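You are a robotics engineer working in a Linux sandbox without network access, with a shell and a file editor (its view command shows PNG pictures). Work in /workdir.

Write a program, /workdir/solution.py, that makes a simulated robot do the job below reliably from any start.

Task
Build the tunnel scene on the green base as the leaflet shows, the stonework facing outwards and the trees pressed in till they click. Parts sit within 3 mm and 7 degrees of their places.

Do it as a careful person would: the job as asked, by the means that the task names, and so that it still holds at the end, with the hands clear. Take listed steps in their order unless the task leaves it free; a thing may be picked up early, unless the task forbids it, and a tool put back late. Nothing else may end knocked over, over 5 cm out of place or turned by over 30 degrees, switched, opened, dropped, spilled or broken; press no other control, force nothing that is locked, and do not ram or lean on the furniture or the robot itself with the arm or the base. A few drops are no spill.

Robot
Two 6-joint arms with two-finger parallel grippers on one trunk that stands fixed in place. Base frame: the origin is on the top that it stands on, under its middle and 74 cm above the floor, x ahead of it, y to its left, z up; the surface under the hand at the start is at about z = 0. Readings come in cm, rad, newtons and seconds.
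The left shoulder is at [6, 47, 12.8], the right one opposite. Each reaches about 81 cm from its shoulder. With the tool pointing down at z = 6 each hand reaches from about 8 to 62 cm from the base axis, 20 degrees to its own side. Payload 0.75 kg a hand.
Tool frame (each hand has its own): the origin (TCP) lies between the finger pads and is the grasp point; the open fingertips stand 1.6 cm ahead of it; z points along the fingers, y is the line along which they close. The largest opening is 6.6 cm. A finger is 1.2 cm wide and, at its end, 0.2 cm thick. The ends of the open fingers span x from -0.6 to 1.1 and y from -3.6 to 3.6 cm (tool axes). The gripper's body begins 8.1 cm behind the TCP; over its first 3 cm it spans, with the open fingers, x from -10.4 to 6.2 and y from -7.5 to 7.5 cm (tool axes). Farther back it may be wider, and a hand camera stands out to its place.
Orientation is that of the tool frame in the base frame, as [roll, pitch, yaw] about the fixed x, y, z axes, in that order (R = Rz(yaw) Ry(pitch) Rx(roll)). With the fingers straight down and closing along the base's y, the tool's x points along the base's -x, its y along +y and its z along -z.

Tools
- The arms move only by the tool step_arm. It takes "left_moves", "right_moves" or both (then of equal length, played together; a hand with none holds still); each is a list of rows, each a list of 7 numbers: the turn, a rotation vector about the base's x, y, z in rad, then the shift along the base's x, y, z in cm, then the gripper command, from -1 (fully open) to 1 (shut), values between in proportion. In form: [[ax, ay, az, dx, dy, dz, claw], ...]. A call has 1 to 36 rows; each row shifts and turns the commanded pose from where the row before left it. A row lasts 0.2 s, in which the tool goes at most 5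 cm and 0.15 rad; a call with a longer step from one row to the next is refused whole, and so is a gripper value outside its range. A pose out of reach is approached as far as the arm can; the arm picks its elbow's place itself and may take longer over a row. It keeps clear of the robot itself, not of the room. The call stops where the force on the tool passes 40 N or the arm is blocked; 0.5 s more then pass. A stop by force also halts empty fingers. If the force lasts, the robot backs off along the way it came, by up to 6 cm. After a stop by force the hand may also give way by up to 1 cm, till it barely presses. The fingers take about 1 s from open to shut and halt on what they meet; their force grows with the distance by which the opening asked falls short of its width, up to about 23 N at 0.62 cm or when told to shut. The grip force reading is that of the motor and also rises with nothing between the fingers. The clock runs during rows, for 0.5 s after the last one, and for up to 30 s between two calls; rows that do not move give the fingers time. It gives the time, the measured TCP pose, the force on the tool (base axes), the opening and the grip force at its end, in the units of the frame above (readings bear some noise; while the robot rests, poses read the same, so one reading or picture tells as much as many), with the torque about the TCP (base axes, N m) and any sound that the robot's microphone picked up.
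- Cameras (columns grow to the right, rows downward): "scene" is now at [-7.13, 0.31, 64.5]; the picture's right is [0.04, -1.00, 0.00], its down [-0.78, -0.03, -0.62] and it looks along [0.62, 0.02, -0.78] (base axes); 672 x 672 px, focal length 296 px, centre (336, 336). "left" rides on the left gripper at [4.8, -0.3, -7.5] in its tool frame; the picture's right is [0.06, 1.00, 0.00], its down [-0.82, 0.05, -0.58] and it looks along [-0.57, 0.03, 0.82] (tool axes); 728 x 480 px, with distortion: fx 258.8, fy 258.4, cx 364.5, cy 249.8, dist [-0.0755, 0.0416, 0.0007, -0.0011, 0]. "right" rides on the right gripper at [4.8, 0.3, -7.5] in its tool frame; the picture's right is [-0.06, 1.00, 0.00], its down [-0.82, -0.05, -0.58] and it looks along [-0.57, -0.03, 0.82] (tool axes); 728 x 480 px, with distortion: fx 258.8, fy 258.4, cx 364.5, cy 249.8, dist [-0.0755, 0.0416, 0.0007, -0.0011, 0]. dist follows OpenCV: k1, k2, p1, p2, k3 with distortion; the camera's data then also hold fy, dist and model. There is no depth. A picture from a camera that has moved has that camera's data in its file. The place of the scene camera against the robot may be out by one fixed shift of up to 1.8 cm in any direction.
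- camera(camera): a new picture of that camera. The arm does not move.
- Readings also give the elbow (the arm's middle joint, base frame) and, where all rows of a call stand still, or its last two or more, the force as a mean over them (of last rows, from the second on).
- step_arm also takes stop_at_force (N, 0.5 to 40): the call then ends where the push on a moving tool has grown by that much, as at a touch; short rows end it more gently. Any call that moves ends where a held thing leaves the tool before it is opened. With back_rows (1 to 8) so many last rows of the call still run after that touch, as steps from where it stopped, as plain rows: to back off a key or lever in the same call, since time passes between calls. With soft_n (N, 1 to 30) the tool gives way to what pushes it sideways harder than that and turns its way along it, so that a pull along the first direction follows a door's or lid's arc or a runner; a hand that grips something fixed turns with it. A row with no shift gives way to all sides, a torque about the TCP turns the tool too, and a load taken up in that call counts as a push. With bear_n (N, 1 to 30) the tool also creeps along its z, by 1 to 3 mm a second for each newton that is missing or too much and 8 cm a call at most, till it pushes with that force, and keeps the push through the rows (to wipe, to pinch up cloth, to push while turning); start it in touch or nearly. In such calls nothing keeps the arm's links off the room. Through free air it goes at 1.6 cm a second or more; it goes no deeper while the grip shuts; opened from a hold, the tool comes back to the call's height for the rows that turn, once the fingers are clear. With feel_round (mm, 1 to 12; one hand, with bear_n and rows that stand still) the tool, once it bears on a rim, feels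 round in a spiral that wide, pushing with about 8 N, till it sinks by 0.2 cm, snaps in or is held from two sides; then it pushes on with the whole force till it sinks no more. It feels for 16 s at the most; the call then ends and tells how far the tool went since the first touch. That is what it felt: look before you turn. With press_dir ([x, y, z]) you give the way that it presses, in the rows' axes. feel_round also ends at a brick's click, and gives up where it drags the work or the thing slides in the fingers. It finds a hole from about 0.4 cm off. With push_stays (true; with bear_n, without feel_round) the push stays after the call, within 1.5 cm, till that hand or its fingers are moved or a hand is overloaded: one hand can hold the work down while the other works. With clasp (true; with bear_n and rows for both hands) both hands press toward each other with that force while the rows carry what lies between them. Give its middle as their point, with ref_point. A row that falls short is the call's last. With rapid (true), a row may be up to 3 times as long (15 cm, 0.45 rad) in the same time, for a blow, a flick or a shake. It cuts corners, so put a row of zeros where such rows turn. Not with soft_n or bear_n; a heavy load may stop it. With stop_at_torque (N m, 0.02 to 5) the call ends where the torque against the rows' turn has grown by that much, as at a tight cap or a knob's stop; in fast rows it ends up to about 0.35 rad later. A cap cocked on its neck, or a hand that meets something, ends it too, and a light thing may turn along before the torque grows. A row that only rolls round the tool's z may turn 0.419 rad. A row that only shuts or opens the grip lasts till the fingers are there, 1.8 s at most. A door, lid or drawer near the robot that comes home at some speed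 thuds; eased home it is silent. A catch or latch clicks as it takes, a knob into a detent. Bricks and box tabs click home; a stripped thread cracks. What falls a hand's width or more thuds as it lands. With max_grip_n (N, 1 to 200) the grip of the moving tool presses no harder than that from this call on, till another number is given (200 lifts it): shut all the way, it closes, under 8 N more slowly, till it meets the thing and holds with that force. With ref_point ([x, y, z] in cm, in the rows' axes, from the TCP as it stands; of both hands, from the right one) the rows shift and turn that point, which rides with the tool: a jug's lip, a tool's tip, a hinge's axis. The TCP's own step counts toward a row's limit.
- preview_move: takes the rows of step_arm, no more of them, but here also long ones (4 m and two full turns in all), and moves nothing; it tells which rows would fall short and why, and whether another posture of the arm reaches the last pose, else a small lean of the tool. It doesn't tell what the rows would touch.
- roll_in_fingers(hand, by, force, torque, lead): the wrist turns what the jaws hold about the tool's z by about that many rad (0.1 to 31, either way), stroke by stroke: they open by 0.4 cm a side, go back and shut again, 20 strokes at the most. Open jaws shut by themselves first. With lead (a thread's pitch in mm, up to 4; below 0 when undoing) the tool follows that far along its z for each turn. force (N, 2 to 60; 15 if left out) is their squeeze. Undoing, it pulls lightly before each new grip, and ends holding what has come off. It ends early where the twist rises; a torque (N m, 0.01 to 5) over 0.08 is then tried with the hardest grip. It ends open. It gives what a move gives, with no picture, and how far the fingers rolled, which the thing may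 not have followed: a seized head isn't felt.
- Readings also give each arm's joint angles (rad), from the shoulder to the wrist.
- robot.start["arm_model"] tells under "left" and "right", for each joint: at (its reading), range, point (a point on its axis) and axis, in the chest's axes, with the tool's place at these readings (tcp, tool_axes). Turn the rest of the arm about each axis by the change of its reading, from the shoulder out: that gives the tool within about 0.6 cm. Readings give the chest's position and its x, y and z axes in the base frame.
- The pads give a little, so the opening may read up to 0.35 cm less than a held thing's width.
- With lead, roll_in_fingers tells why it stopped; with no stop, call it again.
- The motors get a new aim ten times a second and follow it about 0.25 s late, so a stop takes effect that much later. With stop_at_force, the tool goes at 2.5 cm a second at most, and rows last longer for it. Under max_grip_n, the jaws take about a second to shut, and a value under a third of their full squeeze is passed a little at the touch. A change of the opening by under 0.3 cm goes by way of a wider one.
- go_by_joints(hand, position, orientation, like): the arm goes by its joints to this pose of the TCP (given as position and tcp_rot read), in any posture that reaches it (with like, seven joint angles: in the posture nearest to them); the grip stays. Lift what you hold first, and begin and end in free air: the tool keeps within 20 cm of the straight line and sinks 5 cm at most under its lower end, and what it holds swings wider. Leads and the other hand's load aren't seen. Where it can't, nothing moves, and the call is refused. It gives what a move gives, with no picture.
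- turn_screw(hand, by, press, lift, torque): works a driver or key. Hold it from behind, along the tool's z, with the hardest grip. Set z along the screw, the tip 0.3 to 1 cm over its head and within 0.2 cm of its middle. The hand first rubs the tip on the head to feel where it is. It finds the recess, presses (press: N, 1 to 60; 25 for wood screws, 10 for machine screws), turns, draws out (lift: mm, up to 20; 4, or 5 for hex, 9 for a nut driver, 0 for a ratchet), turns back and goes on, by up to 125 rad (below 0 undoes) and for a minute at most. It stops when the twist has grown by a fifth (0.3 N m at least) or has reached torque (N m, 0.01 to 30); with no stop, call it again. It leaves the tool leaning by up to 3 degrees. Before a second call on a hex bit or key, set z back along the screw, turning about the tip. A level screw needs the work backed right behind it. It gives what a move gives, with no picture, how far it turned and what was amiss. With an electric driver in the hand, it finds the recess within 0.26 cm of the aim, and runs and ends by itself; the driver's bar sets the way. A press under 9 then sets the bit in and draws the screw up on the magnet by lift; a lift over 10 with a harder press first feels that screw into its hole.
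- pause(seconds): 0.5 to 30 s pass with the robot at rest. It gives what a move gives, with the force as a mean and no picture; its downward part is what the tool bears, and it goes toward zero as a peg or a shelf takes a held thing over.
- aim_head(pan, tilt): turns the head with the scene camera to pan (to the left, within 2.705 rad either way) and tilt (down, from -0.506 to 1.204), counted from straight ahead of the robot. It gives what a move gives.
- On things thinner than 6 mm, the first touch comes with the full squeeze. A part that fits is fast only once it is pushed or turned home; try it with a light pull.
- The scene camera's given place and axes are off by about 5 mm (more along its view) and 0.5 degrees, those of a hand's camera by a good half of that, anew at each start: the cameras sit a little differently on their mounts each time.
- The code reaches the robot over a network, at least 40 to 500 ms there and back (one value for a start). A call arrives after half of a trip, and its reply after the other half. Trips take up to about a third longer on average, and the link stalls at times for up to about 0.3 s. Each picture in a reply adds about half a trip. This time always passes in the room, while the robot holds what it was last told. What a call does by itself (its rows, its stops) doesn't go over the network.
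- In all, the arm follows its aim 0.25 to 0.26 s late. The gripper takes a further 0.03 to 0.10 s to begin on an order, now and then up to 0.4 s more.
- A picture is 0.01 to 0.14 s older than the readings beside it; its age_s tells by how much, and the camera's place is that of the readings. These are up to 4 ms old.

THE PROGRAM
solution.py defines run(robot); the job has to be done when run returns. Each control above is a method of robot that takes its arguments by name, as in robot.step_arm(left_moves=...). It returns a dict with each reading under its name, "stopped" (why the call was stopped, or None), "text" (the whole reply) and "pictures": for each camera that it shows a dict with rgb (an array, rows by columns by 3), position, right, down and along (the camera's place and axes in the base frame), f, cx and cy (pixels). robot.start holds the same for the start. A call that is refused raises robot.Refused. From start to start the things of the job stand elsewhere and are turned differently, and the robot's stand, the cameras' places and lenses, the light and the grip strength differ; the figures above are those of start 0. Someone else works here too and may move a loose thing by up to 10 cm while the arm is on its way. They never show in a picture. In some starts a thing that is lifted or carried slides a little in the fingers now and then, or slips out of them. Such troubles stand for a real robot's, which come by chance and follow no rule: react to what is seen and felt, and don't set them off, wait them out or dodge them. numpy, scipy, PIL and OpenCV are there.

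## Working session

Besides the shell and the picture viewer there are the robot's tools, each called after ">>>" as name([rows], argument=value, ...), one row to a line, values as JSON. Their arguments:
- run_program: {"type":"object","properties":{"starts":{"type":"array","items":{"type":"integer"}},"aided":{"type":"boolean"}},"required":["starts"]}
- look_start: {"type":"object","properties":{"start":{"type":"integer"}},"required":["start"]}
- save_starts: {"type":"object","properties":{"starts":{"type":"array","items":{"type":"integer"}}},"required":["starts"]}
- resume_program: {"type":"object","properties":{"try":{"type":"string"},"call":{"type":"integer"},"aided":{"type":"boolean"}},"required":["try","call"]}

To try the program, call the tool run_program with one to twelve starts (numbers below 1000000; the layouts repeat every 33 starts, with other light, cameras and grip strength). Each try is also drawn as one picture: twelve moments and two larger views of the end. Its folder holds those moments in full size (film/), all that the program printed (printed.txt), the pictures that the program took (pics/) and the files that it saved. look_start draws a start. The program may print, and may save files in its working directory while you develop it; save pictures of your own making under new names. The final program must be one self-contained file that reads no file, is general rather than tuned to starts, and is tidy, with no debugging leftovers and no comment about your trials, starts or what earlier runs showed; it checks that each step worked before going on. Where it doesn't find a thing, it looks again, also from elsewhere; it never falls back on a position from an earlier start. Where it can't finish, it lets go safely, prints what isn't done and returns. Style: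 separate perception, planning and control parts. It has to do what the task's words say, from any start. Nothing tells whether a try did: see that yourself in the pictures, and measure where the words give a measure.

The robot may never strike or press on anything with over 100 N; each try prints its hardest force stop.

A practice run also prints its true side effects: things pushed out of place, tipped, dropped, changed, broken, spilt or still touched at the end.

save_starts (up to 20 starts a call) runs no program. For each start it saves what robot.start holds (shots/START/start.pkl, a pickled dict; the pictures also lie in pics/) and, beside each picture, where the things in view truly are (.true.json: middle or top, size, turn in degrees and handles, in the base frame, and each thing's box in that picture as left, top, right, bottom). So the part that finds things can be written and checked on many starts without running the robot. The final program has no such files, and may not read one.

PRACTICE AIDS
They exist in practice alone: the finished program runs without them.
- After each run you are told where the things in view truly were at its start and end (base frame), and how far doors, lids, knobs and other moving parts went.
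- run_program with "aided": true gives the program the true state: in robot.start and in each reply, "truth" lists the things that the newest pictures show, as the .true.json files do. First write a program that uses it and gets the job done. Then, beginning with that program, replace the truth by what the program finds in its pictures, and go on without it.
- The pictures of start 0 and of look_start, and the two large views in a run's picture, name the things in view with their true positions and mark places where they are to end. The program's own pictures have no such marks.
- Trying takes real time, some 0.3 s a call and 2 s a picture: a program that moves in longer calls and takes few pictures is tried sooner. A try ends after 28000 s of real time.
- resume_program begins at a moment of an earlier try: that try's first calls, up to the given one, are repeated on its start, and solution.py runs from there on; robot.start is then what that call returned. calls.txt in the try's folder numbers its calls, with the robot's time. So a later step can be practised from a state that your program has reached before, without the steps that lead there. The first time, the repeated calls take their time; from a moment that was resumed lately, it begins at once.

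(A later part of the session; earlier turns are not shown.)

```bash
cd /workdir && wc -l src/*.py && cat dev/mk.sh && cat dev/hooks.py
```

```text
   257 src/a_geometry.py
   190 src/b_kit.py
   100 src/c_body.py
   303 src/d_perception.py
   474 src/e_parts.py
   372 src/f_planning.py
   233 src/g_control.py
   416 src/h_job.py
  2345 total
#!/bin/sh
# builds dev/sol.py (src + hooks); "mk.sh run [extra.py]" also installs it as solution.py
cd /workdir && cat src/*.py dev/hooks.py > dev/sol.py
[ "$1" = run ] && cat dev/sol.py $2 > solution.py
exit 0


# ---------------------------------------------------------------- development hooks (never in the final file)
import pickle, time, traceback, resource
np.set_printoptions(precision=2, suppress=True, linewidth=200)
KINDS = [TRACK, PORTAL, *WALLS, HILL, SLOPE, HUT, TREE]
SHAPES = [k.shape for k in KINDS] + [BASE, BOARD, TABLE, LEAFLET, FINGERS[1], FINGERS[-1], PALM, UPPER_ARM_SHAPE, FOREARM_SHAPE, FOOT, MAST, CABLES, *ROOM_WALLS]
class D: log = []; n = 0; world = None; link = None; trace = None; cap = 1900
def pack(solids): return [(SHAPES.index(s), T) for s, T in solids]
def note(tag, **k): D.log.append(dict(tag=tag, t=D.link.readings["t"] if D.link else 0, **k))
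def say(*a): print("%5.0f" % D.link.readings["t"], *a, file=D.trace, flush=True)
def wrap(owner, name, after=None, before=None):
    old = getattr(owner, name) if owner else globals()[name]
    def new(*a, **k):
        if before: before(*a, **k)
        r = old(*a, **k)
        if after: after(r, *a, **k)
        return r
    setattr(owner, name, new) if owner else globals().__setitem__(name, new)
def sd(s): return s and {k: getattr(s, k) for k in ("pose", "agreement", "support", "spill", "pattern", "extent", "area", "present")}
def st(s): return "none" if not s else "agr %.2f sup %.2f spill %.2f pat %.2f ext %d" % (s.agreement, s.support, s.spill, s.pattern, s.extent)
def snapshot():
    w = D.world; c = w.calibration
    return dict(stand=c.stand, state=c.state.copy(), leaflet=w.leaflet, uncharted=w.uncharted, q={h: w.arms[h].q for h in HANDS}, opening={h: w.arms[h].opening for h in HANDS},
                parts=[(KINDS.index(p.kind), w.pose_of(p), None if p.seat is None else [x is p.seat for x in p.kind.seats].index(True)) for p in w.parts],
                hold=w.hold and (w.hold.hand, w.parts.index(w.hold.part), w.hold.part.kind.grips.index(w.hold.grasp.grip), w.hold.grasp.pose, w.hold.grasp.lead))
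class Spy:
    def __init__(self, robot): self.robot, self.start, self.Refused, self.calls = robot, robot.start, robot.Refused, 0
    def __getattr__(self, name):
        def call(**k):
            r = getattr(self.robot, name)(**k); self.calls += 1
            d = {a: b for a, b in r.items() if a not in ("pictures", "text") and (a != "truth" or name == "camera")}; D.text = r["text"]
            if name == "camera": D.n += 1; d["pic"] = {a: b for a, b in r["pictures"][k["camera"]].items() if a != "rgb"}
            note("call", name=name, args=k, reply=d, n=D.n, call=self.calls)
            if r.get("stopped") or r.get("heard"): say("   !!", r.get("heard"), r.get("stopped"))
            return r
        return call
def install():
    wrap(Link, "__init__", lambda r, s, robot: setattr(D, "link", s))
    wrap(World, "__init__", lambda r, s, *a: setattr(D, "world", s))
    wrap(Link, "picture", lambda p, *a: setattr(p, "n", D.n))
    def obs(f, s, p, shape, *a, **k): p.__dict__.setdefault("fits", []).append(({BASE: "base", BOARD: "board", JAWS: "jaws"}[shape], round(float(f.agreement), 2), int(f.extent)))
    wrap(Calibration, "observe", obs)
    def placed(p, *a): note("placed", n=p.n, name=p.name, pose=p.pose, white=p.white, robot=pack(p.robot_solids), fits=p.fits, world=snapshot()); say("      pic", p.n, p.name, p.eye, p.fits)
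    wrap(Eyes, "place", placed)
    def measured(s, eyes, part, pictures):
        e = D.world.pose_of(part); note("measure", part=D.world.parts.index(part), pics=[p.n for p in pictures], world=snapshot(), result=sd(s))
        say("   measure", part.kind.name, [p.n for p in pictures], st(s), s and gap(s.pose, e) * np.repeat([1, 57.3], 3))
    wrap(Eyes, "measure", measured)
    wrap(Eyes, "discover", None, lambda eyes, pictures, centre: (note("discover", pics=[p.n for p in pictures], centre=centre, world=snapshot()), say("discover", centre, [p.n for p in pictures])))
    wrap(None, "find_part", lambda s, kind, *a: s and say("   found", kind.name, s.pose[:3, 3], rotvec(s.pose[:3, :3]) * 57.3, st(s)))
    wrap(Eyes, "has_vanished", lambda r, eyes, part, p: r and say("VANISHED", part.kind.name, part.pose[:3, 3]))
    def carried(c, pl, kind, seat):
        note("plan", world=snapshot(), kind=KINDS.index(kind))
        say("plan", kind.name, seat[:2, 3], c and (c[0].hand, c[0].part.kind.grips.index(c[0].grasp.grip), "from", c[0].part.pose[:3, 3], "to", c[1].pose[:3, 3], "tilt %.0f" % (np.arccos(-(c[1].pose @ c[0].grasp.pose)[2, 2].clip(-1, 1)) * 57.3), "call", D.link.robot.calls))
    wrap(Planner, "next_carry", carried)
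    def trimmed(r, s, hand, goal, point, **k):
        miss = gap(goal @ pose(point), D.world.tool(hand) @ pose(point)); note("trim", miss=miss, moves=D.link.robot.calls - D.c0); say("      trim", D.link.robot.calls - D.c0, miss * np.repeat([1, 57.3], 3))
    wrap(Pilot, "trim", trimmed, lambda *a, **k: setattr(D, "c0", D.link.robot.calls))
    wrap(Pilot, "lower", lambda r, s, hand, a, b, **k: say("      lower", D.link.robot.calls - D.c0, gap(D.world.tool(hand), b)[:3], D.link.readings[hand + "_contact_force"]), lambda *a, **k: setattr(D, "c0", D.link.robot.calls))
    wrap(Arm, "follow", lambda r, s, path, pace, touching=False: note("follow", hand=s.hand, start=D.q0, goal=path[-1], end=s.q, touching=touching), lambda s, *a, **k: setattr(D, "q0", s.q))
    wrap(Arm, "set_grip", lambda r, s, o: say("      grip", s.hand, round(o, 2), s.opening))
    wrap(Setback, "__init__", lambda r, s, *a: (say("SETBACK", *a, D.text[:300].replace("\n", " ") * ("hasn't got to" in a[0])), note("setback", text=a[0])))
    wrap(Pilot, "press", lambda r, s, hand, goal, point, force, radius=0: say("      " + ("wiggle" if radius else "press"), force, gap(D.world.tool(hand) @ pose(point), goal @ pose(point))[:3]))
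    def cap(job):
        if D.link.readings["t"] > D.cap: job.ACTIONS_PER_STEP = 0
    wrap(Job, "_advance", None, cap)
    wrap(World, "lose", None, lambda s, part: say("LOSE", part.kind.name))
    wrap(Scout, "inspect", None, lambda s: say("inspect"))
    wrap(Scout, "examine", None, lambda s, part: say("EXAMINE", part.kind.name))
    wrap(Builder, "abandon", None, lambda s: say("ABANDON"))
    wrap(Builder, "straighten", None, lambda s, part, T: (say("STRAIGHTEN", part.kind.name, T[:3, 3], part.pose[:3, 2], "call", D.link.robot.calls), note("straighten", world=snapshot())))
import builtins
def print(*a, **k):
    if not a or not str(a[0]).startswith(("Setback:", "Not done: the")): builtins.print(*a, **k)
def verdict(robot):
    things = {}
    for cam in ("scene", "left", "right"):
        for t in robot.camera(camera=cam).get("truth", []): things[t["name"], tuple(t["centre"])] = t
    if not things: return
    b = [t for t in things.values() if "base" in t["name"]][0]; W = inverse(flat_pose(*b["centre"][:2], b["centre"][2] + 1.1, b["yaw"] * DEG)); bad = []
    for kind, seat in STEPS:
        cz = dict(zip(KINDS, (0.5, 3.0, 1.5, 1.5, 4.0, 2.75, 1.35, 2.7)))[kind]; per = 360 / kind.symmetry
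        c = [(length(apply(W, t["centre"]) - apply(seat, cz * Z)), t["tilt"], abs((t["yaw"] - b["yaw"] - np.arctan2(seat[1, 0], seat[0, 0]) / DEG + per / 2) % per - per / 2) * (kind is not TREE)) for t in things.values() if kind.name in t["name"]]
        d, tilt, yaw = min(c, default=(99, 0, 0))
        if d > 0.3 or tilt > 5 or yaw > 5: bad.append("%s %.2f t%d y%d" % (kind.name, d, tilt, yaw))
    print("VERDICT", bad[:3] or "OK", len(D.world.open_steps())); say("VERDICT", bad or "OK")
main = run
def run(robot):
    D.trace = open("trace.txt", "w"); install(); note("start", reply={a: b for a, b in robot.start.items() if a != "pictures"})
    try: spy = Spy(robot); main(spy); verdict(spy)
    except Exception: print(traceback.format_exc()[-450:])
    finally:
        pickle.dump(D.log, open("log.pkl", "wb"))
        print(len([e for e in D.log if e["tag"] == "setback"]), "setbacks t %.0f cpu %.0f mem %d pics %d" % (D.link.readings["t"], time.process_time(), resource.getrusage(0).ru_maxrss / 1024, D.n))
```

```bash
cd /workdir && cat src/h_job.py
```

```text
# ======================================================================================
# Control: the job
# ======================================================================================

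class Scout:
    """Takes the pictures that keep the belief about the world true."""

    SWEEP = [(0, 8, 0), (0, -12, 0)] + [(x * side, y, -2) for x, y in ((22, 8), (20, -14), (42, 10), (18, -32), (45, -10))
                                        for side in SIDES]

    def __init__(self, link, pilot):
        self.link, self.pilot, self.planner, self.world = link, pilot, pilot.planner, pilot.world
        self.eyes, self.calibrated, self.sought = Eyes(self.world), False, set()

    def look(self, camera):
        return self.eyes.place(self.link.picture(camera))

    def look_around(self, hand, place, count, distances=(16, 26), side=np.zeros(3)):
        """Pictures of a place from so many different directions, by choice on a given side of it."""
        pictures = []

        def dislike(toward):
            seen = sum(np.maximum(toward @ unit(picture.eye - place), 0) ** 4 for picture in pictures)
            return 8 * (toward[..., 2] - 0.72) ** 2 + 4 * seen - 5 * toward @ side

        for _ in range(count):
            if self.pilot.travel(hand, (q for q, _ in self.planner.viewpoints(hand, place, distances, dislike))):
                pictures.append(self.look(hand))
        return pictures

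    def visit(self, place, count, distances=(16, 26), side=np.zeros(3)):
        """Pictures of a place by the nearer hand, or by the other if that one finds no way."""
        for hand in sorted(HANDS, key=lambda hand: length(place - self.world.calibration.footing(hand)[:3, 3])):
            self.pilot.go_home(other(hand))
            if pictures := self.look_around(hand, place, count, distances, side):
                return pictures
        return []

    def calibrate(self):
        self.world.leaflet = spot_leaflet(self.look("scene"))
        for hand, side in zip(HANDS, SIDES):
            self.look_around(hand, -4 * side * X, 2, (22, 28))
            self.look_around(hand, -4 * side * X, 3, (16, 24))
            self.pilot.go_home(hand)
        self.calibrated = True

    def take_stock(self, needed):
        """Checks that the loose parts are still there, and looks for missing ones.

        The whole table is searched if the needed kind is missing, or anything that hasn't been sought before.
        """
        world = self.world
        for hand in HANDS:
            self.pilot.go_home(hand)
        overview = self.look("scene")
        for part in world.loose_parts():
            if self.eyes.has_vanished(part, overview):
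                world.lose(part)
        world.uncharted = True
        try:
            self._follow_up(overview, overview)
            for place in np.array(world.leads + self.SWEEP, float):
                if needed in world.missing() or set(world.missing()) - self.sought:
                    for picture in self.visit(place, 1, (26, 34)):
                        self._follow_up(picture, overview)
            world.leads, self.sought = [], set(world.missing())
        finally:
            world.uncharted = False

    def inspect(self):
        """Measures the seated parts from both ends of the tunnel, and those that seem amiss from closer by."""
        world, base = self.world, self.world.calibration.base()
        pictures = [picture for hand, side in zip(HANDS, SIDES) for picture in
                    self.look_around(hand, apply(base, (-4 * side, 0, 2)), 1, (18, 24), base[:3, :3] @ (-0.7 * side, -0.7, 0))]
        sightings = {part: self.eyes.measure(part, pictures) for part in world.parts if part.seat is not None}
        for part, sighting in sightings.items():
            if sighting and not (sighting.present and sits_at(part.kind, sighting.pose, world.pose_of(part))):
                world.unseat(part)
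                self.examine(part)

    def examine(self, part):
        """Measures a loose part on the base anew, from the side that faces away from the hill."""
        place = apply(part.pose, part.kind.shape.middle)
        side = unit((place - self.world.calibration.base()[:3, 3]) * (3, 1, 0))
        sighting = self.eyes.measure(part, self.visit(place, 2, (14, 24), side))
        if sighting and sighting.present:
            part.pose = sighting.pose
        elif sighting:
            self.world.lose(part)

    def _follow_up(self, picture, overview):
        """Looks closely at each place at which a picture hints at a missing part."""
        world, visited = self.world, []
        while world.missing() and len(visited) < 8 + len(world.parts):
            spots = [spot for spot in strange_spots(picture, world.solids(), world.missing())
                     if all(length(spot - seen) > 3 for seen in visited)]
            if not spots:
                break
            visited.append(spots[0])
            self.eyes.discover(self.visit(spots[0], 2) + [overview], spots[0])


class Builder:
    """Carries one part from where it is to a station."""

    def __init__(self, link, scout):
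        self.link, self.scout, self.pilot, self.planner = link, scout, scout.pilot, scout.planner
        self.world, self.eyes, self.arms = scout.world, scout.eyes, link.arms
        self.station = self.planned_base = None

    def pick_up(self, hold):
        hand, part, grasp, arm = hold.hand, hold.part, hold.grasp, self.arms[hold.hand]
        back, pad = pose(-grasp.lead * Z), (PAD_X, 0, FINGERTIP)
        self.pilot.go_home(other(hand))
        arm.set_grip(gape(grasp.grip))
        self.pilot.travel_to(hand, part.pose @ grasp.pose @ back)
        planned = part.pose
        self._measure_at_rest(part, [hand])
        if displacement(part.kind, part.pose, planned) > 0.6:
            raise Setback(f"the {part.kind.name} has shifted")
        goal = self.planner.off_the_ground(part.pose @ grasp.pose, gape(grasp.grip))
        self.pilot.trim(hand, goal @ back @ pose(0.6 * Z), pad, height_slack=0.3)
        self.pilot.glide(hand, goal, touching=True)
        self.pilot.trim(hand, goal, pad)
        with suppress(Setback):
            arm.set_grip(0)
        if not fits(grasp.grip, arm.opening):
            self.let_go(hold)
            self.world.lose(part)
            raise Setback(f"the fingers didn't close on the {part.kind.name} as they should")
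        miss = gap(inverse(part.pose @ grasp.pose) @ self.world.tool(hand), ORIGIN)
        hold.grasp = replace(grasp, pose=grasp.pose @ nudged(ORIGIN, miss * (1, 0, 1, 0, 1, 0)))
        self.world.hold = hold
        self.pilot.glide(hand, *shifted(self.world.tool(hand), self.planner.way_up(part)), touching=True)

    def let_go(self, hold):
        """Opens the fingers a crack, so that the part settles between them, then wider, and draws them back."""
        self.pilot.relax(hold.hand)
        hold.part.pose, self.world.hold = self.world.pose_of(hold.part), None
        self.arms[hold.hand].set_grip(self.arms[hold.hand].opening + 0.4)
        self.arms[hold.hand].set_grip(gape(hold.grasp.grip))
        self.pilot.glide(hold.hand, self.world.tool(hold.hand) @ pose(-hold.grasp.lead * Z))

    def note_loss(self):
        """Counts the held part as missing if the fingers have shut past it."""
        hold = self.world.hold
        if hold and not fits(hold.grasp.grip, self.arms[hold.hand].opening):
            self.arms[hold.hand].set_grip(0)
            if self.arms[hold.hand].opening < SHUT:
                self.world.lose(hold.part)

    def check_hold(self):
        """Measures how the part lies in the fingers; gives how far that is from the former belief."""
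        hold = self.world.hold
        if self.arms[hold.hand].opening < SHUT:
            raise Setback(f"the {hold.part.kind.name} has left the fingers")
        believed, sighting = self.world.pose_of(hold.part), self.eyes.measure(hold.part, [*map(self.scout.look, HANDS)])
        if not (sighting and sighting.present):
            raise Setback(f"the {hold.part.kind.name} can't be made out in the hand")
        hold.grasp = replace(hold.grasp, pose=inverse(sighting.pose) @ self.world.tool(hold.hand))
        return displacement(hold.part.kind, sighting.pose, believed)

    def put_down(self, station):
        """Takes the held part to a station, lets go of it there and measures where it has come to rest."""
        hold, self.station, self.planned_base = self.world.hold, station, self.world.calibration.base()
        self.pilot.go_home(other(hold.hand))
        self.pilot.travel_to(hold.hand, self._tool_at(station.way_in[0]))
        self.pilot.travel(other(hold.hand), self.planner.watch_posts(hold, station))
        if self.check_hold() > 0.8:
            raise Setback(f"the {hold.part.kind.name} has slipped in the fingers")
        if displacement(hold.part.kind, self._target(), station.pose) > 1:
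            raise Setback("the base has been moved")
        above = self.world.tool(hold.hand)
        try:
            self._insert(hold)
        except Setback:
            self.pilot.glide(hold.hand, shifted(self.world.tool(hold.hand), TAB * Z), above, touching=True)
            raise
        self.let_go(hold)
        self.world.calibration.loosen_base(0.03)
        self._measure_at_rest(hold.part, HANDS)

    def abandon(self):
        """Lowers the held part by touch, at a free place if there is a way to one, and lets go."""
        hold, carry = self.world.hold, self.planner.carry_aside(self.world.hold.part)
        self.pilot.go_home(other(hold.hand))
        if carry:
            over = shifted(carry[1].pose, 3 * Z) @ hold.grasp.pose
            self.pilot.travel(hold.hand, [self.world.calibration.readings(hold.hand, over)])
        tool, corners = self.world.tool(hold.hand), apply(self.world.pose_of(hold.part), hold.part.kind.shape.corners)
        self.pilot.lower(hold.hand, tool, shifted(tool, (TABLE_TOP - corners[:, 2].min()) * Z))
        self.let_go(hold)
        self.world.lose(hold.part)

    def straighten(self, part, upright):
        """Pushes a leaning portal upright with the tips of the shut fingers."""
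        push = self.planner.righting_push(part, upright)
        if not push:
            raise Setback(f"there is no room to push the {part.kind.name} upright")
        hand, (above, beside, end) = push
        self.pilot.go_home(other(hand))
        self.arms[hand].set_grip(0)
        self.pilot.travel_to(hand, above)
        self.scout.look(hand)
        self.pilot.trim(hand, beside, (PAD_X, 0, FINGERTIP), height_slack=0.3)
        self.pilot.glide(hand, end, touching=True, pace=CREEP)
        part.pose = upright
        self.pilot.glide(hand, beside, above)
        self.pilot.go_home(hand)
        self.scout.examine(part)

    def _target(self):
        """The pose of the present station; one on the base goes along when that is pushed."""
        shift = ORIGIN if self.station.seat is None else self.world.calibration.base() @ inverse(self.planned_base)
        return shift @ self.station.pose

    def _tool_at(self, offset):
        return shifted(self._target(), offset) @ self.world.hold.grasp.pose

    def _foot(self):
        """The held part's origin in the tool frame."""
        return inverse(self.world.hold.grasp.pose)[:3, 3]

    def _insert(self, hold):
        """Lines a part up over each narrow place of its way in, lowers it through and presses it home.

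        If the fingertips would meet the ground first, it is only lined up just above its place.
        """
        hand, kind, pilot, way_in = hold.hand, hold.part.kind, self.pilot, self.station.way_in
        pilot.trim(hand, self._tool_at(way_in[0]), self._foot(), height_slack=0.5)
        for above, gate in zip(way_in, way_in[1:]):
            arc, joints = pilot.shoulder_arc(hand, self._foot())
            hover = gate - CHAMFER * Z + (pilot.HOVER + CHAMFER) * arc
            if pilot.lower(hand, self._tool_at(above), self._tool_at(hover)) > 0.35 or self.check_hold() > 0.4:
                raise Setback(f"the {kind.name} has met something on its way in")
            pilot.trim(hand, self._tool_at(hover), self._foot(), height_slack=0.2)
            depth = min(0.55, gate[2] - self._least_height())
            self.arms[hand].follow([self.arms[hand].q - (pilot.HOVER + depth) * joints], SLOW / 2, touching=True)
        if self._least_height() > 0.02:
            pilot.trim(hand, self._tool_at(self._least_height() * Z), self._foot(), height_slack=0.09)
        elif kind.clicks and self.station.seat is not None:
            self._press_till_click(hold)
        else:
            self._press_home(hold)

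    def _least_height(self):
        """How high above its station the held part is when the fingertips come close to the ground."""
        tool = self._tool_at(0)
        return gap(self.planner.off_the_ground(tool, gape(self.world.hold.grasp.grip)), tool)[2]

    def _sink(self, hand):
        """Presses the held part lightly into its station, wiggling it where it sticks in the funnel."""
        height, stuck, stalls = gap(self.world.tool(hand), self._tool_at(0))[2], False, 0
        while stalls < 3:
            self.pilot.press(hand, self._tool_at(0), self._foot(), 3.5, radius=0.25 * stuck)
            self.world.calibration.loosen_base(0.1 * stuck)
            before, height = height, gap(self.world.tool(hand), self._tool_at(0))[2]
            if height < 0.1 or not self.station.way_in[-1][2] or self.world.has_clicked(self.station.seat):
                return
            stuck = before - height < 0.12
            stalls += stuck

    def _press_home(self, hold):
        kind = hold.part.kind
        slack = 0.4 if self.station.seat is None else kind.depth / 2 + 0.03
        for _ in range(2):
            self._sink(hold.hand)
            self.check_hold()
            now, target = self.world.pose_of(hold.part), self._target()
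            rise = (apply(now, kind.shape.corners) - apply(target, kind.shape.corners))[:, 2].max()
            if rise < slack and displacement(kind, now, target) < 0.55:
                return
            if displacement(kind, now, target) > 0.9:
                break
        raise Setback(f"the {kind.name} hasn't gone in")

    def _press_till_click(self, hold):
        self._sink(hold.hand)
        for force in (7, 12, 18):
            if not self.world.has_clicked(self.station.seat) and self.check_hold() < 0.4:
                if displacement(hold.part.kind, self.world.pose_of(hold.part), self._target()) < 0.5:
                    self.pilot.press(hold.hand, self._tool_at(0), self._foot(), force)
                    self.pilot.relax(hold.hand)
        if not self.world.has_clicked(self.station.seat):
            raise Setback(f"the {hold.part.kind.name} hasn't clicked")

    def _measure_at_rest(self, part, cameras):
        sighting = self.eyes.measure(part, [*map(self.scout.look, cameras)])
        if not (sighting and sighting.present):
            self.world.lose(part)
            raise Setback(f"the {part.kind.name} is not where it should be")
        part.pose = sighting.pose


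def find_stand(link):
    """The rough pose of the robot in the world, or None if the base is nowhere to be seen."""
    for hand, arm in link.arms.items():
        with suppress(Setback):
            arm.follow([HOME[hand]], FAST)
    for pan, tilt in ((0, 1.0), (0.4, 0.9), (-0.4, 0.9)):
        link.robot.aim_head(pan=pan, tilt=tilt)
        base, likeness = spot_base(link.picture("scene"), flat_pose(34, 0, -TABLE_TOP, -90 * DEG), 22, 30 * DEG)
        if likeness > 0.35:
            return inverse(base)
    return None


class Job:
    """Works through the leaflet's steps. After each action or setback it decides afresh from what it knows."""

    ACTIONS_PER_STEP = 24
    SETBACKS_PER_HOLD = 5

    def __init__(self, link, stand):
        self.world = World(Calibration(stand), link.arms)
        self.planner = Planner(self.world)
        self.pilot = Pilot(self.world, self.planner)
        self.scout = Scout(link, self.pilot)
        self.builder = Builder(link, self.scout)
        self.inspected, self.setbacks = True, Counter()
        link.listener = self.world.note_sound

    def run(self):
        world, actions = self.world, Counter()
        while (world.open_steps() or not self.inspected) and max(actions.values(), default=0) < self.ACTIONS_PER_STEP:
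            actions[len(world.open_steps())] += 1
            self._attempt(self._advance)
        for _ in range(3):
            self._attempt(self._withdraw)
        for kind, seat in world.open_steps():
            print(f"Not done: the {kind.name} at ({seat[0, 3]:.1f}, {seat[1, 3]:.1f}) cm from the middle of the base")

    def _attempt(self, action):
        try:
            action()
        except Setback as setback:
            print("Setback:", setback)
            self.setbacks[self.world.hold] += 1
            self.world.calibration.loosen_base(0.1)

    def _advance(self):
        world = self.world
        self.builder.note_loss()
        kind, seat = (world.open_steps() or [(None, None)])[0]
        if not self.scout.calibrated:
            self.scout.calibrate()
        elif world.hold and self.setbacks[world.hold] >= self.SETBACKS_PER_HOLD:
            self.builder.abandon()
        elif world.hold:
            self._carry(kind, seat)
        elif not self.inspected and (kind is None or seat is kind.seats[0]):
            self.scout.inspect()
            self._note_seated()
            self.inspected = True
        else:
            self._fill(kind, seat)

    def _fill(self, kind, seat):
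        upright = self.world.calibration.base() @ seat
        leaning = [part for part in self.world.loose_parts(kind) if leans_at(kind, part.pose, upright)]
        if leaning:
            self.builder.straighten(leaning[0], upright)
            self._note_seated()
        else:
            self.scout.take_stock(kind)
            if not self._note_seated():
                self._carry(kind, seat)

    def _carry(self, kind, seat):
        carry = self.planner.next_carry(kind, seat)
        if not carry:
            for part in self.world.loose_parts(kind) * (not self.world.hold):
                self.world.lose(part)
            self.planner.failures.clear()
            raise Setback(f"no way is found to bring a {kind.name} to its seat")
        hold, station = carry
        place = hold.part.pose
        try:
            if not self.world.hold:
                self.builder.pick_up(hold)
            place = station.pose
            self.builder.put_down(station)
        except Setback:
            self.planner.failures.append((hold.hand, place @ hold.grasp.pose))
            raise
        if station.seat is seat and not self._note_seated():
            self.scout.examine(hold.part)
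            self._note_seated()

    def _note_seated(self):
        """Ticks off the next steps for which a part has been seen in the seat; tells whether there were any."""
        world, ticked = self.world, False
        for kind, seat in world.open_steps():
            parts = [part for part in world.loose_parts(kind) if sits_at(kind, part.pose, world.calibration.base() @ seat)]
            if not parts or kind.clicks and not world.has_clicked(seat):
                break
            parts[0].seat, self.inspected, ticked = seat, False, True
        return ticked

    def _withdraw(self):
        self.builder.note_loss()
        if self.world.hold:
            self.builder.abandon()
        for hand in HANDS:
            self.pilot.go_home(hand)


def run(robot):
    link = Link(robot)
    stand = find_stand(link)
    if stand is None:
        print("Not done: the base is nowhere to be seen, so nothing is built.")
    else:
        Job(link, stand).run()
```

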